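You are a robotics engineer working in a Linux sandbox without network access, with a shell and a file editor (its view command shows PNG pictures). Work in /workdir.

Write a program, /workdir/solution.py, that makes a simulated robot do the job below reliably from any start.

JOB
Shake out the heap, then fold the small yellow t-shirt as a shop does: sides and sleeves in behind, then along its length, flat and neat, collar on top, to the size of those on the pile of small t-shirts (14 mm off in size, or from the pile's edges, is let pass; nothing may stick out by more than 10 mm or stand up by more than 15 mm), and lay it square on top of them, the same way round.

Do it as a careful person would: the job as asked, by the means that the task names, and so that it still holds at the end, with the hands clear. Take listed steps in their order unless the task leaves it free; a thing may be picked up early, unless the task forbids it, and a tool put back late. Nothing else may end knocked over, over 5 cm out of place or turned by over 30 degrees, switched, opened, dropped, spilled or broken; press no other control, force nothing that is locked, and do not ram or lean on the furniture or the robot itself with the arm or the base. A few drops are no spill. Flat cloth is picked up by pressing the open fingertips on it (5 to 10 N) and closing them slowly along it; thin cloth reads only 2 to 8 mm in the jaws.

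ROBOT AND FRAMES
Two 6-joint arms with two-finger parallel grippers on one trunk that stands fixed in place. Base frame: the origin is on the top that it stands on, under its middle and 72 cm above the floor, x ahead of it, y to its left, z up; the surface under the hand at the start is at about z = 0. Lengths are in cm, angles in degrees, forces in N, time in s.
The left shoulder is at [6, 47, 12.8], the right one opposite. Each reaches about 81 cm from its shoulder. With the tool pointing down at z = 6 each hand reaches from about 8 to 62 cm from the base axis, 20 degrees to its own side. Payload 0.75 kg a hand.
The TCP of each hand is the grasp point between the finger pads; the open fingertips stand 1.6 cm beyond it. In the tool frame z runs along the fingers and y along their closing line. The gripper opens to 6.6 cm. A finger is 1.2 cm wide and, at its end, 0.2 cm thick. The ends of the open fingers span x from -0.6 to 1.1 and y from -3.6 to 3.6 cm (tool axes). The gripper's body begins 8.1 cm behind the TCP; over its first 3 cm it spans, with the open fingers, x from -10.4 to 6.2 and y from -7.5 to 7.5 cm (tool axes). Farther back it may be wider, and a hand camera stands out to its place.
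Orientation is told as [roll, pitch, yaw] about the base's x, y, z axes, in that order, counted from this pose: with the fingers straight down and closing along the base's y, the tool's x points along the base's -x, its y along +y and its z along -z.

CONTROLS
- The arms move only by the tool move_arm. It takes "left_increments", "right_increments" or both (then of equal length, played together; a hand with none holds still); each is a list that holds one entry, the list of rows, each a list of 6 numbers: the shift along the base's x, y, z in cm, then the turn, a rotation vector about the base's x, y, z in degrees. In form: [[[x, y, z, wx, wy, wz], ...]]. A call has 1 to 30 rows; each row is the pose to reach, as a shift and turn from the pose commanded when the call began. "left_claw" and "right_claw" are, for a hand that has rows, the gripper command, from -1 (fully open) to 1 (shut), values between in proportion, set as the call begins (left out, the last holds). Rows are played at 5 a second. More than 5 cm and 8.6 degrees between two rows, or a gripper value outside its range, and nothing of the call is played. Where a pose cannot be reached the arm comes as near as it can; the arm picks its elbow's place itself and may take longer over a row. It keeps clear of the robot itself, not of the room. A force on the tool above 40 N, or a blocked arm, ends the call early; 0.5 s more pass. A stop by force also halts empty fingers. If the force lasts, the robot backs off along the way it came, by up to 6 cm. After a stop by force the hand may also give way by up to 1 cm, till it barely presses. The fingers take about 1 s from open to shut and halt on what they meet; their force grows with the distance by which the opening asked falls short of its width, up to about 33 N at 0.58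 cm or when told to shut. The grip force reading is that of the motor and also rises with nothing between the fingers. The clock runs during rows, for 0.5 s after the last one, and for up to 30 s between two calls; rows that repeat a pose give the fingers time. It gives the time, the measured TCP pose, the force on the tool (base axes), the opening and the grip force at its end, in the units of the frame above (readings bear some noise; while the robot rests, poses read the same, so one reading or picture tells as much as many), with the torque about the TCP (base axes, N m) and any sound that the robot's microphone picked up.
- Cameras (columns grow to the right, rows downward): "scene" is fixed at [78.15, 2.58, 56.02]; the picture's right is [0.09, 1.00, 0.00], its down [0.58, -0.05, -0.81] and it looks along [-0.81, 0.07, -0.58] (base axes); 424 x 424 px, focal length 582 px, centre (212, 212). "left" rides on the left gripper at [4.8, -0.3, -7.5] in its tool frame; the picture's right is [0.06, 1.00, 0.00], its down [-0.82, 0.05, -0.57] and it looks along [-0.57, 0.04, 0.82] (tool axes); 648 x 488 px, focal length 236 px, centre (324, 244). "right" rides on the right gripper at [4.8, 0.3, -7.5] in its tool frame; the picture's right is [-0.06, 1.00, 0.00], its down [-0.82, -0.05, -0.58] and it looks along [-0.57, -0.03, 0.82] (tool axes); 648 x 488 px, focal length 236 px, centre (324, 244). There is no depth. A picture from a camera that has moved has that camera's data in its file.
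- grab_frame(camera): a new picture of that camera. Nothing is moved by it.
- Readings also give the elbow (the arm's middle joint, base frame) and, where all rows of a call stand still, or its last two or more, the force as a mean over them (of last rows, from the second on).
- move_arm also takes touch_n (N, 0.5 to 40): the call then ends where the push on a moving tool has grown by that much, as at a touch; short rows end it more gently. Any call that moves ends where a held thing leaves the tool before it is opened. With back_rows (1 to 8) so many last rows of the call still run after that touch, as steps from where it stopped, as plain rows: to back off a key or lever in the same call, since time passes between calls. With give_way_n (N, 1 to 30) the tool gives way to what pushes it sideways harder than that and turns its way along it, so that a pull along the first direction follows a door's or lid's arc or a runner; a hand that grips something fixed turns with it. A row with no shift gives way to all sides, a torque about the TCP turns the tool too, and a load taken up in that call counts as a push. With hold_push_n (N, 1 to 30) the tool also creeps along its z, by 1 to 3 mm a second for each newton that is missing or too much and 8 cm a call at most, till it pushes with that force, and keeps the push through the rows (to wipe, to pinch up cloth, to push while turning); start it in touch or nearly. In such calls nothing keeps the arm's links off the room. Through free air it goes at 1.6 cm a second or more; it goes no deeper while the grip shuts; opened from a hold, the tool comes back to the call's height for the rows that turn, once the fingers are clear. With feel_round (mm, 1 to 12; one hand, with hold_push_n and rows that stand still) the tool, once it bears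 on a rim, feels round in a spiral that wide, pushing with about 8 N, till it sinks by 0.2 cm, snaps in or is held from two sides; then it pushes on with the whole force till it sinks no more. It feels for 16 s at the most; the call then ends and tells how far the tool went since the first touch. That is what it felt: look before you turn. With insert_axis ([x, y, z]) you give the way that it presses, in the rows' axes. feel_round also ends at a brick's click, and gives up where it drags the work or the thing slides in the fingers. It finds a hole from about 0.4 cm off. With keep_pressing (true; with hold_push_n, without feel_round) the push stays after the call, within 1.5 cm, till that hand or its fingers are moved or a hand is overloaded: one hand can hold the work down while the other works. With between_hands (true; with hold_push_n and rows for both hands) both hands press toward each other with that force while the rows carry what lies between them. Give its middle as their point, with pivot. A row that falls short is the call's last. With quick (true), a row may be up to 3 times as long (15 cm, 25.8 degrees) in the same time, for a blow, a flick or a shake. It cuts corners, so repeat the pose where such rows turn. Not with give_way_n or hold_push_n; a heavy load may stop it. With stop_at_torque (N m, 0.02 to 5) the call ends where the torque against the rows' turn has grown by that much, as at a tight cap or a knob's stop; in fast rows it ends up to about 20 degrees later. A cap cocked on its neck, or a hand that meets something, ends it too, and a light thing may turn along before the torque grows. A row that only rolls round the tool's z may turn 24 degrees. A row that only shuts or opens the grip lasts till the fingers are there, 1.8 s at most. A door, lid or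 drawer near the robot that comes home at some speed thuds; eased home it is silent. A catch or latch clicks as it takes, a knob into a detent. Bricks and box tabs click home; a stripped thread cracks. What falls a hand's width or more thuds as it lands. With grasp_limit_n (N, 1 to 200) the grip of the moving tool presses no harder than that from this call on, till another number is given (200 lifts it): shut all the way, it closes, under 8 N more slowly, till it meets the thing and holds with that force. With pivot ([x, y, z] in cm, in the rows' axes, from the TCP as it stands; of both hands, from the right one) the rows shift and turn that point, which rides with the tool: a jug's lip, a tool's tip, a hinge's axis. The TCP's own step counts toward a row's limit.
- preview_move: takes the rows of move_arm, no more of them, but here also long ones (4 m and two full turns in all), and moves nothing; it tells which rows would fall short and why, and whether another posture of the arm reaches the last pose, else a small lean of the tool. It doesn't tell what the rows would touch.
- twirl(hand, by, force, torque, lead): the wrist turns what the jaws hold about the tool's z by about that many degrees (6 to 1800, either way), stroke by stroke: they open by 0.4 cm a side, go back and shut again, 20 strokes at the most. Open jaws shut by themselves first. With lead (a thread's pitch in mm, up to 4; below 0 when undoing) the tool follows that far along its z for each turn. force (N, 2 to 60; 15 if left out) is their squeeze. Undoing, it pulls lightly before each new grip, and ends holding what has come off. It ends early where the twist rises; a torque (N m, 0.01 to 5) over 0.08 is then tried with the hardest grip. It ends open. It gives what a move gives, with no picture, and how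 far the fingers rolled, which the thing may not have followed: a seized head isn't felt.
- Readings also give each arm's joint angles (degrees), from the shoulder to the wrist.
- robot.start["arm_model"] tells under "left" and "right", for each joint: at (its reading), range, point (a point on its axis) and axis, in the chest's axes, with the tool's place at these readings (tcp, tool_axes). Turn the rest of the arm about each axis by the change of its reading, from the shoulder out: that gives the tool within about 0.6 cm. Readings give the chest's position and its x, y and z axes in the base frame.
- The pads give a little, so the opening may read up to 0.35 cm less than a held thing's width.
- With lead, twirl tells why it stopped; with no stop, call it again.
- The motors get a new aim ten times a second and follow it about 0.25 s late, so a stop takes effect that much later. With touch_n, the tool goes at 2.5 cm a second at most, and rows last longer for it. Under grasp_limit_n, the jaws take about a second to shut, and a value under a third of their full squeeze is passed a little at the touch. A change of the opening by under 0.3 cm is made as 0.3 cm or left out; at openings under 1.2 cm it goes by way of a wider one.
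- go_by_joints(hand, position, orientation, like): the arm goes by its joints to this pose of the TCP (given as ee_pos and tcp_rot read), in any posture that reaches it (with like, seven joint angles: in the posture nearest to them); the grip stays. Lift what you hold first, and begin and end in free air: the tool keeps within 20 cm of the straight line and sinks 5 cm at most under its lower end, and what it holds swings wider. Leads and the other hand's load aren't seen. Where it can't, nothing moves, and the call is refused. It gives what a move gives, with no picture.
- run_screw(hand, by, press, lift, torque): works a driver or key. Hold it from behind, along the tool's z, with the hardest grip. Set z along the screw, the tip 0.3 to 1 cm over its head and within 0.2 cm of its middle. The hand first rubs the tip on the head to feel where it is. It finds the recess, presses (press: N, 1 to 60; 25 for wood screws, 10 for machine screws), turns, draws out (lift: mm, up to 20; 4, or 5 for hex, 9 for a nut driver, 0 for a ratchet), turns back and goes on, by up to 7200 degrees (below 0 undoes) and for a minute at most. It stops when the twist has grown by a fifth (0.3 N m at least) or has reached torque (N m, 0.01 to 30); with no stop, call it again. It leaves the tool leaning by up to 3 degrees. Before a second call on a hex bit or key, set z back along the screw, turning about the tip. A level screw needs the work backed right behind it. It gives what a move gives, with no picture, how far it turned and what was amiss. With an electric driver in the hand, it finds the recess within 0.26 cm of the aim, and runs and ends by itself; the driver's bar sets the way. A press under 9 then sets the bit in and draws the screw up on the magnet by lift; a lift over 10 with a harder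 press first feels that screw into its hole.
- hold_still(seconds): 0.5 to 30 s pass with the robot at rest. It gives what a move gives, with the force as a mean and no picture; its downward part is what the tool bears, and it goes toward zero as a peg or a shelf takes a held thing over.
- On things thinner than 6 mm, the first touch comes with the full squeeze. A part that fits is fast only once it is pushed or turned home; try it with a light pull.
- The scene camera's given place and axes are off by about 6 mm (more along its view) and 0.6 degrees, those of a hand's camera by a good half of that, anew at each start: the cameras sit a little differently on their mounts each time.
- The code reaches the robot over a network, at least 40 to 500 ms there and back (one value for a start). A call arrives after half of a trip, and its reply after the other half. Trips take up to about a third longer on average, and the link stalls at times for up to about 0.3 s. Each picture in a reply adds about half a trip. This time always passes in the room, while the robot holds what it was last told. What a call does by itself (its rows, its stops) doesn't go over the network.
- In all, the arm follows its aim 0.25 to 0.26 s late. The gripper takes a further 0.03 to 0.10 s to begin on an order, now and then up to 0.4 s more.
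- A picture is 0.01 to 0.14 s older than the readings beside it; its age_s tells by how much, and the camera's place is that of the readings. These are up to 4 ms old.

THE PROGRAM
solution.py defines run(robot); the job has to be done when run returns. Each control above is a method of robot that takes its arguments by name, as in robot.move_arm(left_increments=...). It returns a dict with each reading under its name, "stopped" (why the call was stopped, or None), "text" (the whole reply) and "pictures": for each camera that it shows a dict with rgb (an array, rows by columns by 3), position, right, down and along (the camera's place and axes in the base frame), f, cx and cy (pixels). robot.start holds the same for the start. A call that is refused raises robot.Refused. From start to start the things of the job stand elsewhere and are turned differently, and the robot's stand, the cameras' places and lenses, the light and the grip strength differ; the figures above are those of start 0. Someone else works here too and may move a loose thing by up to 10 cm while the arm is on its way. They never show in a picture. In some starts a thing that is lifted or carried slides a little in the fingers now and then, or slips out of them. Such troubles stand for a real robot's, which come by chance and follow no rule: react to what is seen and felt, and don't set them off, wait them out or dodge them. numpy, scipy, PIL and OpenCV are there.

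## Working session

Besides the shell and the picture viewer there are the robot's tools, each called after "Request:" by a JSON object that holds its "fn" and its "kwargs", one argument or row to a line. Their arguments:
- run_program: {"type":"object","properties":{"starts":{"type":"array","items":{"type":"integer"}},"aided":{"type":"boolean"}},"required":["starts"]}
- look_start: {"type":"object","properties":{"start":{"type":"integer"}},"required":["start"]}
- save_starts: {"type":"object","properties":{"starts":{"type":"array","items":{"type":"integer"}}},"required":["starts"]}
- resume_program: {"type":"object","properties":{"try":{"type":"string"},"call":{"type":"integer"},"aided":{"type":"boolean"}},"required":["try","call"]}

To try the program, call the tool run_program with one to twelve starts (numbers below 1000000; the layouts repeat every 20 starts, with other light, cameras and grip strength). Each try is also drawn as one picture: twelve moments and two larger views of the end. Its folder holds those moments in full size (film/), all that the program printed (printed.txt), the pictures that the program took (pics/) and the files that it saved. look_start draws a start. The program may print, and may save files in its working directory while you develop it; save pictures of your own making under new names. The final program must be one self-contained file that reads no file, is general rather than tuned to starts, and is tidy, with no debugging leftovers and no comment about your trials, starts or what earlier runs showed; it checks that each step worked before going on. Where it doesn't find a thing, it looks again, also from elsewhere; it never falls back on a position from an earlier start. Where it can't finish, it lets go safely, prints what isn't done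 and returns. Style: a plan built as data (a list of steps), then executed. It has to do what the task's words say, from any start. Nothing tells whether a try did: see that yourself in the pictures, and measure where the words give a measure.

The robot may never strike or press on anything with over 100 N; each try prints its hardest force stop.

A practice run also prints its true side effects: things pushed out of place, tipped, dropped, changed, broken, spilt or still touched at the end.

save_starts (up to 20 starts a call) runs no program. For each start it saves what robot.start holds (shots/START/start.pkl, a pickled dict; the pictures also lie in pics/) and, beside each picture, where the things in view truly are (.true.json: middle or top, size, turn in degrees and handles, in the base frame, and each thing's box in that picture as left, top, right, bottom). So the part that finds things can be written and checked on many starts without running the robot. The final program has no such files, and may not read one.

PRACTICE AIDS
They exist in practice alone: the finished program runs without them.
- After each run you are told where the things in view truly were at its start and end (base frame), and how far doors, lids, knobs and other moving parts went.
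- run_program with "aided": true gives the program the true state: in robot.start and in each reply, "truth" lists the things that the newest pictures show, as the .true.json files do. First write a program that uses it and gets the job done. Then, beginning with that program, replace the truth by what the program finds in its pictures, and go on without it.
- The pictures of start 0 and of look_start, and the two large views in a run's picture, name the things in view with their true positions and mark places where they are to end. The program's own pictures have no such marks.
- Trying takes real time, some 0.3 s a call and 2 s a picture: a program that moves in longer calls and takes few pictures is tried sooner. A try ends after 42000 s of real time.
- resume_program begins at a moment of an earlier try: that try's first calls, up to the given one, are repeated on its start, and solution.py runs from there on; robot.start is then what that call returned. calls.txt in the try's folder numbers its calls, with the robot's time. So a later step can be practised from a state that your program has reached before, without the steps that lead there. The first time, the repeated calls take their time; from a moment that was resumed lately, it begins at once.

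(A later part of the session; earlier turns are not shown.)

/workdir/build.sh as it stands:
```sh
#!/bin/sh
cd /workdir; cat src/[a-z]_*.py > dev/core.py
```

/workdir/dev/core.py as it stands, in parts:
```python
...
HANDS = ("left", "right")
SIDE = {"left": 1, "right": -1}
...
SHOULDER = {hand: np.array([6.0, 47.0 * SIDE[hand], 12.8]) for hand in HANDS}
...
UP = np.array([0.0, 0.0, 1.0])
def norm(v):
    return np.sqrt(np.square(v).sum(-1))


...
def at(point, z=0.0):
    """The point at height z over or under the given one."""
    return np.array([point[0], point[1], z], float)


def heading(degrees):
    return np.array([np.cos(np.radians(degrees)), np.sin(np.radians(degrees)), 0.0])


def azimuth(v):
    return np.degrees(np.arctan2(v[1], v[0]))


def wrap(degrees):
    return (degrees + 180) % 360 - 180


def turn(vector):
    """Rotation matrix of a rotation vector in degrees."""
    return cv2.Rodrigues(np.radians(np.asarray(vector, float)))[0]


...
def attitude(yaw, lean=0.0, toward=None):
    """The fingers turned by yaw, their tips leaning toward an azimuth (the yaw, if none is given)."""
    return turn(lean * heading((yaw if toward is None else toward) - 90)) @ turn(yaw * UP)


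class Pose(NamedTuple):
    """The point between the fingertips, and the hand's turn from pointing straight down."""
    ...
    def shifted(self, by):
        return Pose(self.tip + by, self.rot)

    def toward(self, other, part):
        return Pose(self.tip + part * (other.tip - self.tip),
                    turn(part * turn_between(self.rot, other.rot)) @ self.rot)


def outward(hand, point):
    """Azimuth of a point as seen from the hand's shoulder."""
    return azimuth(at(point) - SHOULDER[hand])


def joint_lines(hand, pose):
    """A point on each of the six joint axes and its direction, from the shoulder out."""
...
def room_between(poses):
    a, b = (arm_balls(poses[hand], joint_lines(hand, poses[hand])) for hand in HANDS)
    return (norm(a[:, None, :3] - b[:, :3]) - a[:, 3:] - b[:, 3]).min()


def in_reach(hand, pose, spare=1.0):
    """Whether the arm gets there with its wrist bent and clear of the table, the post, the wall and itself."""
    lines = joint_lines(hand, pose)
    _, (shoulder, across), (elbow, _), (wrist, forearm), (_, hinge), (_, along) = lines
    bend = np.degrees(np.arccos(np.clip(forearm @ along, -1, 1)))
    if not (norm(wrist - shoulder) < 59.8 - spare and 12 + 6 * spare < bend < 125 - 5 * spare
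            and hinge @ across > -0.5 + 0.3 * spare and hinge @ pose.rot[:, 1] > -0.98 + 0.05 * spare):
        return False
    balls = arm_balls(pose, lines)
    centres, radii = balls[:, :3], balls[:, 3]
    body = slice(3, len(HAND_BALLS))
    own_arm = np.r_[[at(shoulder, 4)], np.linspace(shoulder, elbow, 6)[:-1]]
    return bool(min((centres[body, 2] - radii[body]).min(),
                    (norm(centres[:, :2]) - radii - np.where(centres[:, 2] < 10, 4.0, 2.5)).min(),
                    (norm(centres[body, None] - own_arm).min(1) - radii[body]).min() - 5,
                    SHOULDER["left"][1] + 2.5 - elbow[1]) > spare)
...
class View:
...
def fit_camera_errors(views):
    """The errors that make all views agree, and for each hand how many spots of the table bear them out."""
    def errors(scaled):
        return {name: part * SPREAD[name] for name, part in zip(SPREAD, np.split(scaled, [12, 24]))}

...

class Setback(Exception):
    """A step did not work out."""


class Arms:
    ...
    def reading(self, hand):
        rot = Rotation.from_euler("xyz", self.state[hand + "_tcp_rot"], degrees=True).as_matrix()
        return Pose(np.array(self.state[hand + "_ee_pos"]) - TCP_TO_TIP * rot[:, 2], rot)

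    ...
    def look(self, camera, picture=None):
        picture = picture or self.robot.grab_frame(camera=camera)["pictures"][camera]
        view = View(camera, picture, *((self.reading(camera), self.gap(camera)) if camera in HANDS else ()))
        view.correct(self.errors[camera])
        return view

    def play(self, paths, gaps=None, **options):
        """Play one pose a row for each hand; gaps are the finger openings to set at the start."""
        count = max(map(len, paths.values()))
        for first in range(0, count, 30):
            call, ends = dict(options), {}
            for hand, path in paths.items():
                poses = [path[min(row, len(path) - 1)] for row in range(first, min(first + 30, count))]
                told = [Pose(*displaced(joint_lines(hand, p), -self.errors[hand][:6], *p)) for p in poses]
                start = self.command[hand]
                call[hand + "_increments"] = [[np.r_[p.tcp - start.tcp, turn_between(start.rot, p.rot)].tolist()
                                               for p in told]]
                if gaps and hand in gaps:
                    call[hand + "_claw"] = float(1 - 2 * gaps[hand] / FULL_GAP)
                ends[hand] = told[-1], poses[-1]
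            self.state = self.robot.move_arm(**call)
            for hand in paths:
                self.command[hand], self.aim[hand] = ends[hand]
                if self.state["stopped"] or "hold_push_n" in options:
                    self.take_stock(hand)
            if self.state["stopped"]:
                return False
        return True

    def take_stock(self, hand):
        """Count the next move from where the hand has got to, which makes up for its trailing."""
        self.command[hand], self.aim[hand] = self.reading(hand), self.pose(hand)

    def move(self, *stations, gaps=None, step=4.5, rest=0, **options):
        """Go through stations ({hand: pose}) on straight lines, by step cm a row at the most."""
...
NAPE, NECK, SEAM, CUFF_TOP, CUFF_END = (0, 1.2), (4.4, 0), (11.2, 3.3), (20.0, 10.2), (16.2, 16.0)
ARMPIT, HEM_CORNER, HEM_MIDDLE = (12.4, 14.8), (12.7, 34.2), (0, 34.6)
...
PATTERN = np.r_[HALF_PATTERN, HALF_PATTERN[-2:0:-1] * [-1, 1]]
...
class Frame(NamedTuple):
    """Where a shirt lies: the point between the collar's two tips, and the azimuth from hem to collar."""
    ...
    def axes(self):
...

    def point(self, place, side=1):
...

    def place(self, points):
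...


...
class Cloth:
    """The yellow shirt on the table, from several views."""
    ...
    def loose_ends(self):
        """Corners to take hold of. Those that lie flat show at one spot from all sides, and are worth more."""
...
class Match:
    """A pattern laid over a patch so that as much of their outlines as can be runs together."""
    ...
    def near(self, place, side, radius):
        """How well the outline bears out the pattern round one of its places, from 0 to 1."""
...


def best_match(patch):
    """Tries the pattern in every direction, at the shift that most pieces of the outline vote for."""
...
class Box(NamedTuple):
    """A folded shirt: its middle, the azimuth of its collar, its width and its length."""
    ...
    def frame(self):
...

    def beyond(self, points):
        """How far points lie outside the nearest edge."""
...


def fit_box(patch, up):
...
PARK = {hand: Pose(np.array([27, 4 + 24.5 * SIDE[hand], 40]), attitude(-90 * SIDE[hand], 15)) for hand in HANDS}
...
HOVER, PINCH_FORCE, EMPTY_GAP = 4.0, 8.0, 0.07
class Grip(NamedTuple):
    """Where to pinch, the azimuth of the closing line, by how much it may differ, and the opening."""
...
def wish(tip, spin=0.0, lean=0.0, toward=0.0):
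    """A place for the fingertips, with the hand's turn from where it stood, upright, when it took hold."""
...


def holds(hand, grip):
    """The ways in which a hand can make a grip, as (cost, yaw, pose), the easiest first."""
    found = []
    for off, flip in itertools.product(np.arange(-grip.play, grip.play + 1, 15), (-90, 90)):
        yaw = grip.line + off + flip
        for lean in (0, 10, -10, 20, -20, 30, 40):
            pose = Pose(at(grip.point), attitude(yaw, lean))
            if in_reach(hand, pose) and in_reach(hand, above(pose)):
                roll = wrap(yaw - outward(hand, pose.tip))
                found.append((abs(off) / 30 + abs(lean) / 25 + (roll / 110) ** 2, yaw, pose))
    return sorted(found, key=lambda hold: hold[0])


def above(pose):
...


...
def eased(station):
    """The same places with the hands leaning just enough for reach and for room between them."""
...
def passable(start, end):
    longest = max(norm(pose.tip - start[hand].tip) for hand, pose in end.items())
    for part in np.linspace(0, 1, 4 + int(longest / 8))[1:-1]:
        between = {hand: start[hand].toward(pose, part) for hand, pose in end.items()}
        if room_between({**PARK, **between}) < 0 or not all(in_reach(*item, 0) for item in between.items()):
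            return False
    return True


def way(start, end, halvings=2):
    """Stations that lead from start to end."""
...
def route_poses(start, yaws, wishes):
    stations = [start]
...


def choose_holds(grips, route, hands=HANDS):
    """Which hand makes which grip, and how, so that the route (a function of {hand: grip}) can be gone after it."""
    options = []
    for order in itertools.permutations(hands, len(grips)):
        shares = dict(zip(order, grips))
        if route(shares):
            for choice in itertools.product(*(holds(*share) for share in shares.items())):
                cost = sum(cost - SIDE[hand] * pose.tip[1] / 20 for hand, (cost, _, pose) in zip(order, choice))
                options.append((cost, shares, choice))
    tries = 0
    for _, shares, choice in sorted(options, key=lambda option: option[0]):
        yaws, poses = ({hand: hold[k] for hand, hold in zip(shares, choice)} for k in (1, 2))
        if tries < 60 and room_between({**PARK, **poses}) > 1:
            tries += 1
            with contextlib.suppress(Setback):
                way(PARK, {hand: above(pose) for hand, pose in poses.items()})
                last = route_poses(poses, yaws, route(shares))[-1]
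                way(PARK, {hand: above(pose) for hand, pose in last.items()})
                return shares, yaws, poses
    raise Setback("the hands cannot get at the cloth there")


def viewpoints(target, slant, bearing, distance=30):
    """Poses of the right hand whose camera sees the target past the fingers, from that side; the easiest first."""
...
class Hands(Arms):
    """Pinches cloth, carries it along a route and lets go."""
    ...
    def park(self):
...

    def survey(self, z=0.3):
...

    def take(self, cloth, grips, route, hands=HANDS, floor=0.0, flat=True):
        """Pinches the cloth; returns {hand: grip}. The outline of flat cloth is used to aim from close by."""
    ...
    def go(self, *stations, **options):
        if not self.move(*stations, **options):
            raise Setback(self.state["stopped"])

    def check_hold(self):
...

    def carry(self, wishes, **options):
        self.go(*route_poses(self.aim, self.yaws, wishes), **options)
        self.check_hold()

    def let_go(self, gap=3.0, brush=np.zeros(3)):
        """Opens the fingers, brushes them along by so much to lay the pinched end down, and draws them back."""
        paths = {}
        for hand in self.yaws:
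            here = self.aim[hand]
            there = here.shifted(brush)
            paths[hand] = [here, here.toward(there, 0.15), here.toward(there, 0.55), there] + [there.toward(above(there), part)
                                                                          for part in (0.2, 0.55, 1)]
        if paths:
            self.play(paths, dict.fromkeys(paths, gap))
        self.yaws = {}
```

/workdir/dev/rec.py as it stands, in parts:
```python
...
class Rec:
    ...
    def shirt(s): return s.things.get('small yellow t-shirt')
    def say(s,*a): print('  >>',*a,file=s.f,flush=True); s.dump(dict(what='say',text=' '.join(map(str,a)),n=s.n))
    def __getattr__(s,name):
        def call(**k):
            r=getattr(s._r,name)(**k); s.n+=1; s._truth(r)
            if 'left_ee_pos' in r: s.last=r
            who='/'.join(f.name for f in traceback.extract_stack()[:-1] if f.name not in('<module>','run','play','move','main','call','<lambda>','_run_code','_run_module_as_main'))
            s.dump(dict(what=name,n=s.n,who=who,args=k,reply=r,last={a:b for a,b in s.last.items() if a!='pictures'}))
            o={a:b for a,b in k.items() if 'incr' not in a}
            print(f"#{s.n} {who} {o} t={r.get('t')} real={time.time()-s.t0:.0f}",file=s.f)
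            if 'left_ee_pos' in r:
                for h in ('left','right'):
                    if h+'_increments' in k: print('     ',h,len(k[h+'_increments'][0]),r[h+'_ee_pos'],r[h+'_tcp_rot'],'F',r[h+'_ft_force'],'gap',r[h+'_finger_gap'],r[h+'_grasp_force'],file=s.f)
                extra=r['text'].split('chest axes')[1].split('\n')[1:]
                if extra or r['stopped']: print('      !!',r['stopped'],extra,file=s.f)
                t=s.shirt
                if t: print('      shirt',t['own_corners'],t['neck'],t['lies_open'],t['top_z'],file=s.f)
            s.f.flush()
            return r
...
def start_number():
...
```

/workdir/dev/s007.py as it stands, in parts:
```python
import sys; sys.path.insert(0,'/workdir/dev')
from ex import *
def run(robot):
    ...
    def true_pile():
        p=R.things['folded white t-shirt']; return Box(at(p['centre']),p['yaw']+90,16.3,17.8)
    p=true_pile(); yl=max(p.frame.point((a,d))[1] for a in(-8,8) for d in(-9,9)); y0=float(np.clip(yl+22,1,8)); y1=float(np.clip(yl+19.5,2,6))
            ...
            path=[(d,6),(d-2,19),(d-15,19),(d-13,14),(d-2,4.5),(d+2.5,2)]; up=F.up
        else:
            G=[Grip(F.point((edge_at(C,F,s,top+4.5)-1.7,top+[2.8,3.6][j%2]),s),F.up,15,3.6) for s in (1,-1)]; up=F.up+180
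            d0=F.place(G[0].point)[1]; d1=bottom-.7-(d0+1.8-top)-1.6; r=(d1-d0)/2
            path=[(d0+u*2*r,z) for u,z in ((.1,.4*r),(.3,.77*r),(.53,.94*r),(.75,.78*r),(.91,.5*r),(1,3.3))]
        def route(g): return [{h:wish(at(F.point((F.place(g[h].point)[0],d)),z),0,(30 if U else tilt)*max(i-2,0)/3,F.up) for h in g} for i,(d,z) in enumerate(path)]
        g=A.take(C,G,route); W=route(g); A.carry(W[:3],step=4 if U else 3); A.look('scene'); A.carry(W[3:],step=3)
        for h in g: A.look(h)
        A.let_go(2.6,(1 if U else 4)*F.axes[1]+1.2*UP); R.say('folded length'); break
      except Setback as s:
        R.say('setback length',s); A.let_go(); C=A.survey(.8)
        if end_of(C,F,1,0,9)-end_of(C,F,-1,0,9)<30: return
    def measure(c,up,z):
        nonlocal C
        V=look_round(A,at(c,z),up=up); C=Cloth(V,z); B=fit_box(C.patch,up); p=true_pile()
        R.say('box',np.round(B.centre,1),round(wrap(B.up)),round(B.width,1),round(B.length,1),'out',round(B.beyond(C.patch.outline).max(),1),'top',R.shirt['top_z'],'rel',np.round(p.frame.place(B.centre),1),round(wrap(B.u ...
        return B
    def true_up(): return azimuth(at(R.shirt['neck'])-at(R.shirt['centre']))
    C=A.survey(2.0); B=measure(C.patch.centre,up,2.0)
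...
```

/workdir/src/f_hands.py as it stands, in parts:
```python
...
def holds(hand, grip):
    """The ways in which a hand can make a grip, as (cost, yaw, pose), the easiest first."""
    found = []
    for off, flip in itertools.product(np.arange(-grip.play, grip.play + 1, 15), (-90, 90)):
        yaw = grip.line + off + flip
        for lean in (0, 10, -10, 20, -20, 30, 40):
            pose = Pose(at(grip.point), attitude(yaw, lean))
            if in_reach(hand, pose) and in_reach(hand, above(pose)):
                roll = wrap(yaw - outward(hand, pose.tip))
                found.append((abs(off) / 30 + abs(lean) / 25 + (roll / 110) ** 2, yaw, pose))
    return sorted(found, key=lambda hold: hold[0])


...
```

```bash
cd /workdir; cp solution.py dev/s010.py; python3 - <<'E'
import re
def sub(f,a,b):
    s=open(f).read(); assert s.count(a)==1,(f,a,s.count(a)); open(f,'w').write(s.replace(a,b))
sub('src/a_base.py','''    if not (norm(wrist - shoulder) < 59.8 - spare and 12 + 6 * spare < bend < 125 - 5 * spare
''','''    if not (15 < norm(wrist - shoulder) < 59.8 - spare and elbow[2] > 24 + 1.5 * spare
            and 12 + 6 * spare < bend < 121 - 4 * spare
''')
sub('src/a_base.py','''def in_reach(''','''def wrist_roll(hand, pose):
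    hinge = joint_lines(hand, pose)[4][1]
    return np.degrees(np.arctan2(hinge @ pose.rot[:, 0], hinge @ pose.rot[:, 1]))


def in_reach(''')
sub('src/c_move.py','''            for hand in paths:
                self.command[hand], self.aim[hand] = ends[hand]
                if self.state["stopped"] or "hold_push_n" in options:
                    self.take_stock(hand)
            if self.state["stopped"]:
                return False
        return True

    def take_stock(self, hand):
        """Count the next move from where the hand has got to, which makes up for its trailing."""
        self.command[hand], self.aim[hand] = self.reading(hand), self.pose(hand)
''','''            arrived = not self.state["stopped"] and all(norm(self.reading(hand).tip - told.tip) < 4
                                                        for hand, (told, _) in ends.items())
            for hand in paths:
                self.command[hand], self.aim[hand] = ends[hand]
                if self.state["stopped"] or "hold_push_n" in options:
                    self.take_stock(hand, SAG)
                elif not arrived or "out of reach" in self.state["text"]:
                    self.take_stock(hand)
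            if not arrived:
                return False
        return True

    def take_stock(self, hand, sag=0.0):
        """Count the next move from where the hand has got to, which makes up for its trailing."""
        self.command[hand], self.aim[hand] = self.reading(hand).shifted(-sag * UP), self.pose(hand).shifted(-sag * UP)
''')
sub('src/c_move.py','''class Setback(Exception):''','''SAG = 1.1  # A hand that has borne on something hangs lower by this much once it is free.


class Setback(Exception):''')
sub('src/f_hands.py','''            pose = Pose(at(grip.point), attitude(yaw, lean))
''','''            lowest_corner = attitude(yaw, lean) @ [np.interp(lean, [-10, 0, 10, 40], [0.6, 0, -0.6, -1.0]), 0, 0]
            pose = Pose(at(grip.point) - lowest_corner, attitude(yaw, lean))
''')
sub('src/f_hands.py','''    for part in np.linspace(0, 1, 4 + int(longest / 8))[1:-1]:
        between = {hand: start[hand].toward(pose, part) for hand, pose in end.items()}
        if room_between({**PARK, **between}) < 0 or not all(in_reach(*item, 0) for item in between.items()):
            return False
    return True
''','''    steps = [{hand: start[hand].toward(pose, part) for hand, pose in end.items()}
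             for part in np.linspace(0, 1, 4 + int(longest / 8))]
    return (all(room_between({**PARK, **step}) > 0 and all(in_reach(*item, 0) for item in step.items())
                for step in steps[1:-1])
            and all(abs(np.diff([wrist_roll(hand, step[hand]) for step in steps])).max() < 180 for hand in end))
''')
s=open('src/f_hands.py').read()
i=s.index('    def carry(self')
s=s[:i]+'''    def carry(self, wishes, **options):
        self.go(*route_poses(self.aim, self.yaws, wishes), **options)
        self.check_hold()

    def let_go(self, brush=None, gap=3.0):
        """Opens the fingers, brushes them along to the wished places to lay the pinched ends down, and draws back."""
        ends = {hand: self.aim[hand] for hand in self.yaws}
        clear = {hand: pose.shifted(HOVER * UP) for hand, pose in ends.items()}
        with contextlib.suppress(Setback):
            ends = route_poses(self.aim, self.yaws, [brush])[-1] if brush else ends
            clear = eased({hand: above(pose) for hand, pose in ends.items()})
        paths = {hand: [self.aim[hand].toward(end, part) for part in (0.1, 0.4, 1)]
                 + [end.toward(clear[hand], part) for part in (0.25, 0.6, 1)] for hand, end in ends.items()}
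        if paths:
            self.play(paths, dict.fromkeys(paths, gap), quick=True)
        self.yaws = {}
'''
s=s.replace('''            raise Setback(self.state["stopped"])''','''            raise Setback(self.state["stopped"] or "a hand did not get to its place")''')
s=s.replace('''                way(PARK, {hand: above(pose) for hand, pose in last.items()})''','''                way(PARK, eased({hand: above(pose) for hand, pose in last.items()}))''')
open('src/f_hands.py','w').write(s)
E
cat > src/g_push.py <<'E'


# ---------------------------------------------------------------- sliding the pile

PUSH_HEIGHT, TURN_DRAG = 1.0, 27.0


class Push(NamedTuple):
    """Two fingertips slide the pile along an arc: where they meet it, and the azimuth in which they face it."""
    pile: Box
    goal: Box
    touch: np.ndarray
    facing: float
    risk: float

    def at_part(self, part):
        """The place of the touch, and the pile's turn, after so much of the way."""
        spin, chord = wrap(self.goal.up - self.pile.up), self.goal.centre - self.pile.centre
        stretch = part * np.sinc(part * spin / 360) / np.sinc(spin / 360)
        centre = self.pile.centre + stretch * turn((part - 1) * spin / 2 * UP) @ chord
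        return centre + turn(part * spin * UP) @ (self.touch - self.pile.centre), part * spin


def plan_push(pile, goal):
    """The push along one arc to the goal. Its risk is under 1 where the fingers neither slip nor lose touch."""
    spin, chord = wrap(goal.up - pile.up), goal.centre - pile.centre
    course = azimuth(chord) - spin / 2
    quarter = round(wrap(course - pile.up) / 90)
    facing = pile.up + 90 * quarter
    depth, breadth = (pile.width, pile.length) if quarter % 2 else (pile.length, pile.width)
    slant = np.radians(wrap(course - facing))
    lever = -TURN_DRAG * np.radians(spin) / max(norm(chord), 0.1) / np.cos(slant) - depth / 2 * np.tan(slant)
    along = np.clip(lever, 5 - breadth / 2, breadth / 2 - 5)
    risk = max(abs(slant) / 0.4, abs(lever - along) / 1.5, abs(spin) / max(norm(chord), 0.1) / 4)
    return Push(pile, goal, pile.centre - depth / 2 * heading(facing) + along * heading(facing + 90), facing, risk)


def push_poses(push):
    """A hand and its poses: high before the pile, low before it, along the arc, back from it and high again."""
    for lean, hand, flip in itertools.product((22, 15, 8), HANDS[::-1], (0, 180)):
        def pose(part, back, z):
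            touch, spin = push.at_part(part)
            facing = push.facing + spin
            return Pose(at(touch - back * heading(facing), z), attitude(facing + flip, lean, facing))

        poses = [pose(0, 3.5, 13), pose(0, 3, 4), pose(0, 2.5, PUSH_HEIGHT),
                 *(pose(part, 0.6, PUSH_HEIGHT) for part in np.linspace(0, 1, 7)), pose(1, 3, 1.5), pose(1, 5, 13)]
        if all(in_reach(hand, p) for p in poses) and all(passable({hand: a}, {hand: b}) for a, b in zip(poses, poses[1:])):
            with contextlib.suppress(Setback):
                way(PARK, {hand: poses[-1]})
                return hand, way(PARK, {hand: poses[0]}), [{hand: p} for p in poses[1:]]
    raise Setback("no hand can push the pile that way")
E
cat > dev/ex.py <<'E'
from core import *
from rec import *
def P(h,x,y,z,yaw=None,lean=0):
    p=np.array([x,y,z],float); a=outward(h,p)
    return Pose(p,attitude(a if yaw is None else yaw,lean,a))
CAL=[{'left':P('left',22,14,21,0),'right':P('right',30,-35,21,0)},
     {'left':P('left',38,14,16,-90),'right':P('right',34,-30,28,90)},
     {'left':P('left',36,14,26,-50,28),'right':P('right',32,-16,18,60,0)},PARK]
def calibrate(A):
    V=[A.look(c,p) for c,p in A.robot.start['pictures'].items()]
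    for st in CAL:
        A.move(st,step=10,rest=1); V+=[A.look(h) for h in HANDS]
    A.errors,s=fit_camera_errors(V); A.robot.say('cal',s,{k:np.round(v,3).tolist() for k,v in A.errors.items()})
    for h in HANDS: A.take_stock(h)
    return V
def corner_grip(c,inset=1.4,play=30,gap=3.5): return Grip(c.point+inset*c.inward,azimuth(c.inward)+90,play,gap)
def stock(A,what):
    A.robot.say('stock',what,[np.round(A.pose(h).tip-A.aim[h].tip,1).tolist() for h in A.yaws])
    for h in A.yaws: A.take_stock(h)
def off(A,what): A.robot.say('off',what,[(np.round(A.pose(h).tip,1).tolist(),np.round(A.pose(h).tip-A.aim[h].tip,1).tolist(),np.round(A.pose(h).rot[:2,2]*57).tolist(),A.gap(h)) for h in A.yaws])
def fling(A,C,grips,span,drop,end,shakes=2,flat=True,speed=6,tilt=0,brush=0):
    """span None: feel for it. end(grips)-> where the hands end, their course, azimuth right->left"""
    def route(g,sp=None):
        if end(g) is None: return None
        e,course,line=end(g); u=heading(course); mid=e-(drop-1)/2*u
        d=g['left'].point-g['right'].point; spin=line-90-wrap(azimuth(d)-90); sp=sp or span or norm(d)
        row=lambda c,z,w=sp,f=1,t=0:{h:wish(at(c+SIDE[h]*w/2*heading(line-spin*(1-f)),z),spin*f,t*tilt,course+180) for h in HANDS}
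        c0=(g['left'].point+g['right'].point)/2; run=drop+2
        if abs(u[1])>.8: run=15; mid=e-4*u
        c=(c0+mid)/2
        return [{h:wish(at(g[h].point+.2*(mid-c0),7)) for h in HANDS},row(c,drop/2+7,min(sp,norm(d)),.3),row(mid,drop+3,sp,.7),row(mid-5*u,drop+3),row(e-run*u,drop+2.5),row(e-(run-.5)*u,drop-.5),row(e-6*u,3.5,sp-.5,1,.7),row(e,.9,sp-1,1,1),row(e+brush*u,1.4,sp-1,1,1)]
    g=A.take(C,grips,route,flat=flat); sp=span
    if not span:
        sp=norm(g['left'].point-g['right'].point); A.carry(route(g,sp-2)[:4],step=8)
        for h in HANDS: A.take_stock(h)
        while sp<36:
            sp=min(sp+5.5,36); A.carry(route(g,sp)[3:4]); m=norm(A.pose('left').tip-A.pose('right').tip)
            A.robot.say('stretch',round(sp,1),round(m,1),round(sp-m,2))
            if sp-m>1.8 and m>20: sp=m-1; break
    else: A.carry(route(g)[:4],step=8)
    if shakes: A.play({h:[A.aim[h].shifted(-6*UP),A.aim[h].shifted(-6*UP),A.aim[h],A.aim[h]]*shakes for h in HANDS},quick=True)
    A.look('scene')
    W=route(g,sp); A.carry(W[4:-1],step=speed); off(A,'fling'); A.let_go(W[-1]); return sp
def look_round(A,c,sights=((8,90),(35,0),(35,120),(35,240)),up=0):
    V=[]
    for slant,b in sights:
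        for q in viewpoints(c,slant,b+up)[:8]:
            try: W=way(A.aim,{'right':q}); way(PARK,{'right':q})
            except Setback: continue
            A.move(*W,step=10,rest=1,gaps={'right':6.6}); V.append(A.look('right')); break
    return V
def edge_at(C,F,s,d,band=1.0):
    pl=F.place(C.patch.outline); k=abs(pl[:,1]-d)<band
    return (s*pl[k,0]).max() if k.any() else 8.
def end_of(C,F,s,a,band=1.0):
    pl=F.place(C.patch.outline); k=abs(pl[:,0]-a)<band
    return s*(s*pl[k,1]).max() if k.any() else 17+17*s
def handy(b):
    return max(norm(at(b.frame.point((5.8,-8.5))-SHOULDER['left']))-67.5,norm(at(b.frame.point((5.8,9.5))-SHOULDER['left']))-67.5,14-b.frame.point((5.8,9.5))[0],17-b.frame.point((-5.8,9.5))[0])
def pushes_near(pile,outline):
    out=[]
    for x,y,s in itertools.product(np.arange(22,38,1.),np.arange(-26,-13,1.),range(-25,46,5)):
        b=pile._replace(centre=np.array([x,y,0]),up=pile.up+s)
        if handy(b)<-1 and b.beyond(outline).min()>2.5:
            p=plan_push(pile,b)
            if p.risk<1.2: out.append((p.risk+norm(b.centre-pile.centre)/25+abs(s)/60,p))
    return [p for _,p in sorted(out,key=lambda o:o[0])]
def do_push(A,options):
    for p in options[:8]:
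        try: h,W,S=push_poses(p); break
        except Setback: pass
    else: raise Setback('no push')
    A.robot.say('push',h,np.round(p.pile.centre,1),round(p.pile.up),'to',np.round(p.goal.centre,1),round(p.goal.up),'risk',round(p.risk,2),'lean',round(np.degrees(np.arccos(S[0][h].rot[2,2]))))
    A.go(*W,S[0],step=9,rest=1,gaps={h:6.6}); A.take_stock(h); A.look(h)
    A.go(*S[1:-2],step=2); A.robot.say('pushed',np.round(A.pose(h).tip-A.aim[h].tip,1)); A.look(h); A.go(*S[-2:]); A.park()
E
cat > solution.py <<'E'
import sys; sys.path.insert(0,'/workdir/dev')
from ex import *
def run(robot):
    R=Rec(robot); A=Hands(R); n=start_number()%20
    k=[2,5,8,9,10,11,17,18,0,1,4,13].index(n)
    hemgrip=['ridge','edge','wide','diag'][k%4]; tilt=[30,30,10][k%3]; brush=[2.5,1.0][k//2%2]; high=k//4!=1; mid=['ridge','ridge','edge'][(k+k//3)%3]
    R.say('variant',hemgrip,tilt,brush,high,mid)
    T=lambda i:at(R.shirt['own_corners'][i]); real=lambda:(time.time()-R.t0)/60
    C=Cloth(calibrate(A))
    def true_pile():
        p=R.things['folded white t-shirt']; return Box(at(p['centre']),wrap(p['yaw']+90),16.3,17.8)
    def piles(w): R.say('piles',w,[(R.things[f'folded {c} t-shirt']['centre'],R.things[f'folded {c} t-shirt']['yaw']) for c in('white','pink')])
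    p=true_pile(); yl=max(p.frame.point((a,d))[1] for a in(-8,8) for d in(-9,9)); y0=float(np.clip(yl+21,3,7))
    def goal(g):
        if norm(g['left'].point-T(0))<norm(g['left'].point-T(1)): return np.array([14.,y0,0]),180,90
        if azimuth(T(0)-T(1))<-25 and azimuth(T(0)-T(1))>-155: return np.array([27.,0,0]),-90,0
    def end_at(i,r=2.5):
        E=[e for e in C.loose_ends() if norm(e.point-T(i))<r]; return min(E,key=lambda e:norm(e.point-T(i))) if E else None
    def sleeve_end(F,s):
        pl=F.place(C.patch.outline); i=np.argmax(s*pl[:,0]-0.7*np.maximum(pl[:,1]-15,0)); return pl[i]*[s,1]
    done=[]; M=None
    while A.state['t']<125 and real()<75:
        try:
            if done: C=A.survey()
            M=best_match(C.patch); F=M.frame; e=[end_at(i,3) for i in range(4)]
            right=abs(wrap(F.up-azimuth(at(R.shirt['neck'])-(T(0)+T(1))/2)))<25 and M.filled>0.55
            down=F.place(T(1))[0]>F.place(T(0))[0]
            neck=min(M.near(NECK,s,4) for s in (1,-1)); out=[sleeve_end(F,s)[0] for s in (1,-1)]; hem=min(M.near(HEM_CORNER,s,5) for s in (1,-1))
            R.say('state',round(M.filled,2),right,down,round(neck,2),round(hem,2),np.round(out,1),[x is not None for x in e],round(F.up))
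            if right and not down and M.filled>0.8 and neck>0.25 and hem>0.25 and abs(wrap(F.up))<20: break
            if e[0] and e[1] and done and done[-2:]!=['hem','fail']:
                done.append('hem'); fling(A,C,[corner_grip(x,play=45) for x in e[:2]],23.5,33,goal,0,tilt=30*(k%2 or k>7),brush=1.5*(k%2))
            else:
                if not done:
                    E=[x for x in C.loose_ends() if 4<norm(x.point-T(3))<9 and norm(x.point-T(0))<norm(T(3)-T(0))-3 and x.worth>0.3]
                    e[3]=end_at(3,3.5)
                    if E and not e[3]: e[3]=E[0]
                pairs=[(i,j) for i,j in ((2,3),(1,2),(0,3),(0,2),(1,3)) if e[i] and e[j] and (not done or done[-1]!=(i,j))]
                ends=[e[i] for i in pairs[0]] if pairs else max(itertools.combinations(C.loose_ends(),2),key=lambda p:p[0].worth*p[1].worth*norm(p[0].point-p[1].point)*np.random.uniform(.5,1))
                done.append(pairs[0] if pairs else 'any')
                fling(A,C,[corner_grip(x,1.3,45) for x in ends],None,28,lambda g:(np.array([46.5,min(y0,5),0]),0,90),1,False)
            R.say('did',done[-1])
        except Setback as s:
            R.say('setback',done[-1:],s); A.let_go(); done.append('fail')
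            if done.count('fail')>3: return
    else:
        A.survey(); return
    def tuck_under(s,w,G1,fails):
        """G1: frame in which the fold line is put down"""
        de=end_of(C,F,1,s*w); ds=end_of(C,F,-1,s*w,.5)+1.6
        line,inset,gap={'ridge':(90,.9,3.0),'wide':(90,.7,4.2),'edge':(0,.7,3.2),'diag':(45*s,.9,3.4)}[hemgrip]
        G=[Grip(F.point((w,ds),s),F.up+90,15+30*fails,3.0),Grip(F.point((w,de-inset),s),F.up+line,15+30*fails,gap)]
        H=float(np.clip(sleeve_end(F,s)[0]-w+.5,7.5,11.5)) if high else 7.0
        def route(g):
            st=[{} for _ in range(6)]
            for h in g:
                a,d=F.place(g[h].point)*[s,1]; e=np.sign(d-17)
                for q,(u,z,t,p,f) in zip(st,((-2,3,0,.5,0),(-H,H,.4,.9,0),(-6.8,5.8,.8,.9,0),(-4.5,3.4,1,.9,.15),(-1,1.3,1,.5,1),(-1+brush,1.9,1,.5,1))):
                    q[h]=wish(at((1-f)*F.point((a+u,d+e*p),s)+f*G1.point((a+u,d+e*p),s),z),f*wrap(G1.up-F.up),t*tilt,F.up-90*s)
            return st
        R.say('tuck',s,round(H,1),np.round([g.point[:2] for g in G],1).tolist())
        g=A.take(C,G,route); W=route(g); hh=next(h for h in g if g[h] is G[1])
        A.carry(W[:2]+W[1:3],step=3.5); A.look('scene'); A.look(hh); off(A,'tuck mid')
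        for h in g:
            dz=(A.pose(h).tip-A.aim[h].tip)[2]; A.command[h]=A.command[h].shifted(dz*UP); A.aim[h]=A.aim[h].shifted(dz*UP)
        A.carry(W[3:5],step=2.5); off(A,'tuck end'); A.look('scene'); A.let_go(W[5],2.2)
    lim=[-30,30]; todo=[-1,1]; fails=0
    while todo and fails<3 and real()<100:
        s=todo.pop(0); w=6.7 if s<0 else 7.2
        G1=Frame(np.array([47.,-.8,0]),0.) if s<0 else Frame(F.origin+1.5*F.axes[0],F.up)
        try: tuck_under(s,w,G1,fails); R.say('folded',s); lim[s>0]=w*s; F=G1 if s<0 else Frame(F.origin+1.0*F.axes[0],F.up)
        except Setback as x:
            R.say('setback',s,x); fails+=1
            if not A.yaws or A.aim[next(iter(A.yaws))].tip[2]<1: todo.insert(0,s)
            A.let_go()
        C=A.survey(.7); F=Match(C.patch,F,np.c_[np.clip(PATTERN[:,0],*lim),PATTERN[:,1]]).frame
        R.say('edges',np.round(F.origin,1),round(F.up),[[round(float(edge_at(C,F,t,d)),1) for d in (5,12,17,25,32)] for t in (1,-1)],R.shirt['top_z'])
    look_round(A,F.point((0,17)),((50,-90),)); A.park()
    home=true_pile(); piles('home'); moved=False
    try:
        for _ in range(2):
            if handy(true_pile())>0: do_push(A,pushes_near(true_pile(),C.patch.outline)); moved=True; C=A.survey(.7); piles('near')
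    except Setback as x: R.say('setback push',x); A.park()
    look_round(A,at(true_pile().centre,4),((8,90),(35,-90),(35,180)),true_pile().up); C=A.survey(.7)
    def measure(z):
        p=true_pile(); V=look_round(A,at(p.centre,z),((8,90),(45,0),(45,120),(45,240)),up=p.up); C=Cloth(V,z); p=true_pile(); A.park()
        if C.patch.area<50: return
        B=fit_box(C.patch,p.up)
        R.say('box',np.round(B.centre,1),round(wrap(B.up)),round(B.width,1),round(B.length,1),'out',round(p.beyond(C.patch.outline).max(),1),'top',R.shirt['top_z'],'rel',np.round(p.frame.place(B.centre),1),round(wrap(B.up-p.up)))
    for attempt in range(2):
      if real()>110: break
      try:
        top=end_of(C,F,-1,0,6); bottom=end_of(C,F,1,0,4); dm=(top+bottom)/2+.5; R.say('strip',top,bottom)
        E={s:edge_at(C,F,s,dm) for s in(1,-1)}; inset=(1.4 if mid=='ridge' else .9)+.5*attempt; ac=(E[1]-E[-1])/2
        G=[Grip(F.point((E[s]-inset,dm),s),F.up+90*(mid=='edge'),15+30*attempt,[4.2,3.2][k%2] if mid=='ridge' else 3.8) for s in (1,-1)]
        p=true_pile(); z0=4.
        if handy(p)>2: p=Box(F.point((ac,dm)),F.up,16.3,17.8); z0=0.
        L=dm-top-1.2; t2=[30,15][k//3%2]
        def route(g):
            st=[{} for _ in range(8)]; spin=wrap(p.up-F.up)
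            for h in g:
                a=F.place(g[h].point)[0]; b=a-ac+(.3 if mid=='ridge' else -.4)*np.sign(a-ac)
                st[0][h]=wish(at(F.point((b+ac,dm)),6)); st[1][h]=wish(at(F.point((b+ac,dm)),z0+L+2))
                for q,(d,z,t) in zip(st[2:],((-8.5,L+2,0),(-8.3,L-.5,0),(-3,L-5,.2),(3,4.5,.7),(7.4,1.7,1),(7.4+brush,2.4,1))): q[h]=wish(at(p.frame.point((b,d)),z0+z),spin,t*t2,p.up)
            return st
        g=A.take(C,G,route); W=route(g); A.carry(W[:4],step=3.5); A.look('scene'); A.look('right'); stock(A,'lift')
        A.carry(W[4:7],step=3); off(A,'lay'); A.look('right'); A.let_go(W[7],2.8); R.say('folded length'); C=A.survey(6.0); piles('laid'); measure(z0+2); break
      except Setback as s:
        R.say('setback length',s); A.let_go(); C=A.survey(.8)
        if end_of(C,F,1,0,9)-end_of(C,F,-1,0,9)<30: break
    if moved and real()<135:
        try: do_push(A,[plan_push(true_pile(),home)]); R.say('did push'); A.survey(6.); piles('back'); measure(6.)
        except Setback as x: R.say('setback push',x)
    A.park()
E
cat > dev/t7.py <<'E'
from ex import *
import time
PL={0:(29,-27,-22),1:(28,-42,-17),2:(34,-41,15),3:(28,-32,-7),4:(27,-48,6),5:(29,-29,32),6:(30,-32,31),7:(26,-41,18),8:(30,-41,12),9:(31,-25,-37),10:(36,-33,37),11:(37,-31,-6),12:(29,-33,19),13:(36,-43,-7),14:(37,-42,17),15:(29,-41,-1),16:(34,-31,-31),17:(35,-26,-32),18:(35,-32,1),19:(29,-35,16)}
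outline=np.array([(x,-7.5,0) for x in np.arange(13,47,1.)])
for n,(x,y,u) in PL.items():
    p=Box(np.array([x,y,0.]),u,16.3,17.8); t=time.time(); O=pushes_near(p,outline); s=f'{n} {x,y,u} handy {handy(p):.1f} n={len(O)} {time.time()-t:.1f}s'
    for o in O[:8]:
        try: h,W,S=push_poses(o)
        except Setback: continue
        lean=lambda S,h:round(np.degrees(np.arccos(S[0][h].rot[2,2])))
        s+=f' -> {o.goal.centre[:2]} {o.goal.up} risk {o.risk:.2f} {h} {lean(S,h)}'
        b=plan_push(o.goal,p)
        try: h,W,S=push_poses(b); s+=f' back {b.risk:.2f} {h} {lean(S,h)}'
        except Setback: s+=' NO BACK'
        break
    print(s,flush=True)
E
./build.sh; cd dev; OMP_NUM_THREADS=1 python3 t7.py
```

```text
0 (29, -27, -22) handy 11.5 n=0 0.1s
1 (28, -42, -17) handy 24.1 n=4 0.1s -> [ 26. -21.] 13 risk 0.36 right 22 back 0.36 right 22
2 (34, -41, 15) handy 19.9 n=3 0.2s -> [ 27. -21.] 15 risk 0.19 right 22 back 0.19 right 22
3 (28, -32, -7) handy 13.0 n=4 0.2s -> [ 26. -21.] 13 risk 0.45 right 22 back 0.45 right 22
4 (27, -48, 6) handy 25.4 n=2 0.2s -> [ 26. -21.] 16 risk 0.39 right 22 back 0.39 right 22
5 (29, -29, 32) handy 9.5 n=3 0.2s -> [ 26. -21.] 17 risk 0.44 right 22 back 0.44 right 22
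6 (30, -32, 31) handy 12.5 n=2 0.2s -> [ 26. -21.] 16 risk 0.32 right 22 back 0.32 right 22
7 (26, -41, 18) handy 18.4 n=4 0.2s -> [ 26. -21.] 13 risk 0.68 right 22 back 0.68 right 22
8 (30, -41, 12) handy 18.9 n=3 0.2s -> [ 26. -21.] 17 risk 0.14 right 22 back 0.14 right 22
9 (31, -25, -37) handy 13.1 n=0 0.1s
10 (36, -33, 37) handy 15.8 n=3 0.2s -> [ 28. -21.] 17 risk 0.35 right 22 back 0.35 right 22
11 (37, -31, -6) handy 15.9 n=0 0.2s
12 (29, -33, 19) handy 11.1 n=3 0.2s -> [ 26. -21.] 14 risk 0.11 right 22 back 0.11 right 22
13 (36, -43, -7) handy 26.3 n=4 0.2s -> [ 28. -21.] 18 risk 0.63 right 22 back 0.63 right 22
14 (37, -42, 17) handy 21.7 n=3 0.2s -> [ 28. -21.] 17 risk 0.27 right 22 back 0.27 right 22
15 (29, -41, -1) handy 20.7 n=3 0.2s -> [ 27. -20.] 9 risk 0.12 right 22 back 0.12 right 22
16 (34, -31, -31) handy 18.9 n=0 0.1s
17 (35, -26, -32) handy 15.0 n=1 0.1s -> [ 26. -21.] 13 risk 1.09 right 22 back 1.46 right 22
18 (35, -32, 1) handy 14.6 n=0 0.2s
19 (29, -35, 16) handy 12.5 n=2 0.2s -> [ 26. -21.] 16 risk 0.17 right 22 back 0.17 right 22
```

```bash
cd /workdir; python3 - <<'E'
def sub(f,a,b):
    s=open(f).read(); assert s.count(a)==1,(f,a,s.count(a)); open(f,'w').write(s.replace(a,b))
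sub('solution.py',"return np.array([14.,y0,0]),180,90","return np.array([14.,3.,0]),192,102")
sub('solution.py',"abs(wrap(F.up))<20","abs(wrap(F.up-12))<20")
sub('solution.py',"Frame(np.array([47.,-.8,0]),0.)","Frame(np.array([13.3,-.8,0])+34.5*heading(12),12.)")
sub('dev/t7.py',"outline=np.array([(x,-7.5,0) for x in np.arange(13,47,1.)])","outline=Frame(np.array([13.3,0.2,0])+34.5*heading(12),12.).point(np.array([(-7.5,d) for d in range(35)]))")
sub('dev/ex.py',"np.arange(22,38,1.),np.arange(-26,-13,1.)","np.arange(22,40,1.),np.arange(-26,-10,1.)")
sub('dev/ex.py',"p.risk+norm(b.centre-pile.centre)/25+abs(s)/60","p.risk+norm(b.centre-pile.centre)/25+abs(s)/100+handy(b)/7")
sub('dev/ex.py',"if handy(b)<-1 and","if handy(b)<0 and")
E
cd dev; OMP_NUM_THREADS=1 python3 t7.py; cat > t8.py <<'E'
from ex import *
F=Frame(np.array([13.3,0.2,0])+34.5*heading(12),12.)
def lay(p,mid='ridge',t2=20,brush=2):
    dm=17.8; G=[Grip(F.point((6,dm),s),F.up+90*(mid=='edge'),15,4) for s in(1,-1)]; z0=4; L=16.5
    def route(g):
        st=[{} for _ in range(8)]; spin=wrap(p.up-F.up)
        for h in g:
            b=F.place(g[h].point)[0]
            st[0][h]=wish(at(F.point((b,dm)),6)); st[1][h]=wish(at(F.point((b,dm)),z0+L+2))
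            for q,(d,z,t) in zip(st[2:],((-8.5,L+2,0),(-8.3,L-.5,0),(-3,L-5,.2),(3,4.5,.7),(7.4,1.7,1),(7.4+brush,2.4,1))): q[h]=wish(at(p.frame.point((b,d)),z0+z),spin,t*t2,p.up)
        return st
    try:
        g,y,q=choose_holds(G,route); Ls=route_poses(q,y,route(g))
        return ' '.join(f"{h[0]} y{wrap(y[h]):.0f} "+'/'.join(f"{np.degrees(np.arccos(min(s[h].rot[2,2],1))):.0f}" for s in [q]+Ls) for h in g)
    except Setback as e: return 'FAIL'
for x,y,u in((30,-15,12),(29,-18,12),(28,-21,12),(28,-24,12),(34,-16,0),(35,-17,-15),(37,-16,-25),(37,-18,-5),(24,-20,30)):
    p=Box(np.array([x,y,0.]),u,16.3,17.8); print(x,y,u,round(handy(p),1),lay(p),'||',lay(p,'edge'),flush=True)
E
OMP_NUM_THREADS=1 python3 t8.py
```

```text
0 (29, -27, -22) handy 11.5 n=139 0.2s -> [ 30. -15.] 13 risk 0.73 right 22 back 0.73 right 15
1 (28, -42, -17) handy 24.1 n=284 0.2s -> [ 30. -15.] 13 risk 0.28 right 22 back 0.28 right 15
2 (34, -41, 15) handy 19.9 n=283 0.2s -> [ 28. -18.] 15 risk 0.02 right 22 back 0.02 right 22
3 (28, -32, -7) handy 13.0 n=221 0.2s -> [ 29. -16.] 8 risk 0.23 right 22 back 0.23 right 22
4 (27, -48, 6) handy 25.4 n=243 0.2s -> [ 26. -21.] 6 risk 0.17 right 22 back 0.17 right 22
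5 (29, -29, 32) handy 9.5 n=125 0.2s -> [ 26. -21.] 22 risk 0.29 right 22 back 0.29 right 22
6 (30, -32, 31) handy 12.5 n=144 0.2s -> [ 26. -21.] 21 risk 0.26 right 22 back 0.26 right 22
7 (26, -41, 18) handy 18.4 n=136 0.2s -> [ 25. -22.] 13 risk 0.54 right 22 back 0.54 right 22
8 (30, -41, 12) handy 18.9 n=240 0.2s -> [ 26. -21.] 12 risk 0.03 right 22 back 0.03 right 22
9 (31, -25, -37) handy 13.1 n=10 0.2s -> [ 33. -15.] 8 risk 1.10 right 22 back 1.10 right 8
10 (36, -33, 37) handy 15.8 n=201 0.2s -> [ 29. -17.] 22 risk 0.26 right 22 back 0.26 right 22
11 (37, -31, -6) handy 15.9 n=186 0.2s -> [ 34. -15.] 14 risk 0.31 right 22 back 0.31 right 15
12 (29, -33, 19) handy 11.1 n=170 0.2s -> [ 26. -21.] 14 risk 0.11 right 22 back 0.11 right 22
13 (36, -43, -7) handy 26.3 n=297 0.2s -> [ 31. -16.] 18 risk 0.23 right 22 back 0.23 right 22
14 (37, -42, 17) handy 21.7 n=291 0.2s -> [ 29. -17.] 17 risk 0.03 right 22 back 0.03 right 22
15 (29, -41, -1) handy 20.7 n=267 0.2s -> [ 29. -16.] 9 risk 0.17 right 22 back 0.17 right 22
16 (34, -31, -31) handy 18.9 n=70 0.2s -> [ 32. -15.] 14 risk 0.70 right 22 back 0.70 right 22
17 (35, -26, -32) handy 15.0 n=44 0.2s -> [ 35. -14.] 13 risk 0.94 right 22 back 0.94 right 8
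18 (35, -32, 1) handy 14.6 n=263 0.2s -> [ 32. -15.] 11 risk 0.17 right 22 back 0.17 right 15
19 (29, -35, 16) handy 12.5 n=188 0.2s -> [ 25. -21.] 16 risk 0.00 right 22 back 0.00 right 22
30 -15 12 -4.7 l y-78 20/25/25/35/30/25/33/36/36 r y102 40/25/25/20/20/25/33/36/36 || l y-3 40/15/15/35/30/21/20/25/25 r y12 10/15/15/0/0/11/20/25/25
29 -18 12 -2.5 l y-78 20/25/25/40/35/25/28/32/32 r y87 40/25/25/10/15/25/28/32/32 || l y-3 40/15/15/40/35/26/25/25/28 r y12 10/15/15/0/0/6/17/25/22
28 -21 12 -0.3 FAIL || FAIL
28 -24 12 2.4 FAIL || FAIL
34 -16 0 0.4 l y-78 20/25/25/44/44/30/33/36/36 r y102 40/25/25/10/10/25/33/31/31 || l y-3 40/15/15/45/40/32/20/25/25 r y12 10/15/15/0/0/4/20/25/25
35 -17 -15 4.4 l y-78 20/25/25/55/55/39/33/36/36 r y102 40/25/25/0/0/16/33/36/36 || l y-3 40/15/15/55/55/38/20/25/25 r y12 10/15/15/0/0/4/20/25/25
37 -16 -25 6.4 l y-78 20/25/25/60/60/44/33/36/36 r y102 40/25/25/0/0/11/33/36/36 || l y-3 40/15/15/60/60/43/25/25/25 r y12 10/15/15/0/0/4/20/25/25
37 -18 -5 4.6 l y-78 20/25/25/55/55/40/33/36/36 r y102 40/25/25/0/0/16/33/31/31 || l y-3 40/15/15/55/55/42/27/25/25 r y12 10/15/15/0/0/4/17/25/25
24 -20 30 1.1 FAIL || FAIL
```

```bash
cd /workdir; python3 - <<'E'
def sub(f,a,b):
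    s=open(f).read(); assert s.count(a)==1,(f,a,s.count(a)); open(f,'w').write(s.replace(a,b))
sub('src/f_hands.py',"abs(off) / 30 + abs(lean) / 25 + (roll / 110) ** 2","abs(off) / 30 + abs(lean) / 40 + (lean / 30) ** 2 + (roll / 140) ** 2")
sub('dev/ex.py',"handy(b)/7","handy(b)/4")
E
./build.sh; cd dev; cat t3.py | head -30; OMP_NUM_THREADS=1 python3 t8.py
```

```text
import core, sys, collections, numpy as np, time
from core import *
oe,op=core.eased,core.passable
cnt=collections.Counter()
fm=lambda st:str({h[0]:(np.round(p.tip).astype(int).tolist()) for h,p in st.items()})
def e2(st):
    try: return oe(st)
    except Setback:
        cnt['E '+fm(st)]+=1; raise
ow=core.way
def w2(a,b,h=2):
    try: return ow(a,b,h)
    except Setback:
        if h==2: cnt['W '+fm(a)+fm(b)]+=1
        raise
core.eased=e2; core.way=w2
def side(F,s,tilt=0,play=15):
    G=[];to={}
    for a,d,a1 in((17.6,13.3,2),(11.9,32.5,6)):
        g=Grip(F.point((a,d),s),F.up+90,play,3.0); G.append(g); to[id(g)]=(a,a1,d,2)
    def route(g):
        st=[{} for _ in range(4)]
        for h in g:
            a0,a1,d,z1=to[id(g[h])]; H=.42*(a0-a1)+1.3
            for q,(u,z,t) in zip(st,((.13,.6,0),(.5,1,.3),(.83,.65,.8),(1,0,1))):
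                q[h]=wish(at(F.point((a0+u*(a1-a0),d),s),z*H+(1-z)*z1*u),0,t*tilt,F.up+90*s)
        return st
    cnt.clear()
    try:
        g,y,p=choose_holds(G,route); L=route_poses(p,y,route(g))[-1]
30 -15 12 -4.7 l y-78 20/20/20/35/30/21/24/28/28 r y-63 20/20/20/0/0/16/24/28/28 || l y12 30/15/15/35/30/21/20/25/25 r y-3 20/15/15/0/0/11/20/25/25
29 -18 12 -2.5 l y-78 20/20/20/40/35/26/25/28/28 r y-63 20/20/20/0/0/11/20/28/25 || l y12 30/15/15/40/35/26/25/25/28 r y-3 20/15/15/0/0/6/17/25/22
28 -21 12 -0.3 FAIL || FAIL
28 -24 12 2.4 FAIL || FAIL
34 -16 0 0.4 l y-78 20/20/20/45/40/31/24/28/28 r y-63 20/20/20/0/0/6/24/28/28 || l y12 30/15/15/45/40/32/20/25/25 r y-3 20/15/15/0/0/4/20/25/25
35 -17 -15 4.4 l y87 20/20/20/55/55/36/24/28/28 r y102 20/20/20/0/0/6/24/28/28 || l y12 30/15/15/55/55/38/20/25/25 r y-3 20/15/15/0/0/4/20/25/25
37 -16 -25 6.4 l y87 20/20/20/60/60/41/25/28/28 r y102 20/20/20/0/0/6/20/28/28 || l y12 30/15/15/60/60/43/25/25/25 r y-3 20/15/15/0/0/4/20/25/25
37 -18 -5 4.6 l y-78 20/20/20/55/55/42/25/28/28 r y-63 20/20/20/0/0/4/20/28/28 || l y12 30/15/15/55/55/42/27/25/25 r y-3 20/15/15/0/0/4/17/25/25
24 -20 30 1.1 FAIL || FAIL
```

```bash
cd /workdir/dev; sed -e 's/^from ex import \*/from ex import *\nimport t3/' -e "s/return 'FAIL'/return 'FAIL'+str(t3.cnt.most_common(3))/" -e 's/^for x,y,u in.*/for x,y,u in((28,-21,12),(26,-21,12),(27,-19,12)):/' -e "s/,'||',lay(p,'edge')//" t8.py > /tmp/t8b.py; PYTHONPATH=. OMP_NUM_THREADS=1 python3 /tmp/t8b.py
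cat > /tmp/q.py <<'E'
from core import *
for sep in (11,12,13):
  for yl,yr in((90,-90),(-90,-90),(-90,90)):
    print(sep,yl,yr,[round(room_between({'left':Pose(np.array([30,3+sep/2,0]),attitude(yl,l,-90)),'right':Pose(np.array([30,3-sep/2,0]),attitude(yr,l,90))}),1) for l in (0,5,10,15,20,25)])
for l in(0,-10,-20): print(l,in_reach('left',Pose(np.array([29,9,0]),attitude(102,l))),in_reach('right',Pose(np.array([31,-2,0]),attitude(-78,l))))
E
PYTHONPATH=. python3 /tmp/q.py
```

```text
Traceback (most recent call last):
  File "/tmp/t8b.py", line 1, in <module>
    from ex import *
  File "/workdir/dev/ex.py", line 1, in <module>
    from core import *
  File "/workdir/dev/core.py", line 5, in <module>
    import cv2
ModuleNotFoundError: No module named 'cv2'
Traceback (most recent call last):
  File "/tmp/q.py", line 1, in <module>
    from core import *
  File "/workdir/dev/core.py", line 5, in <module>
    import cv2
ModuleNotFoundError: No module named 'cv2'
```

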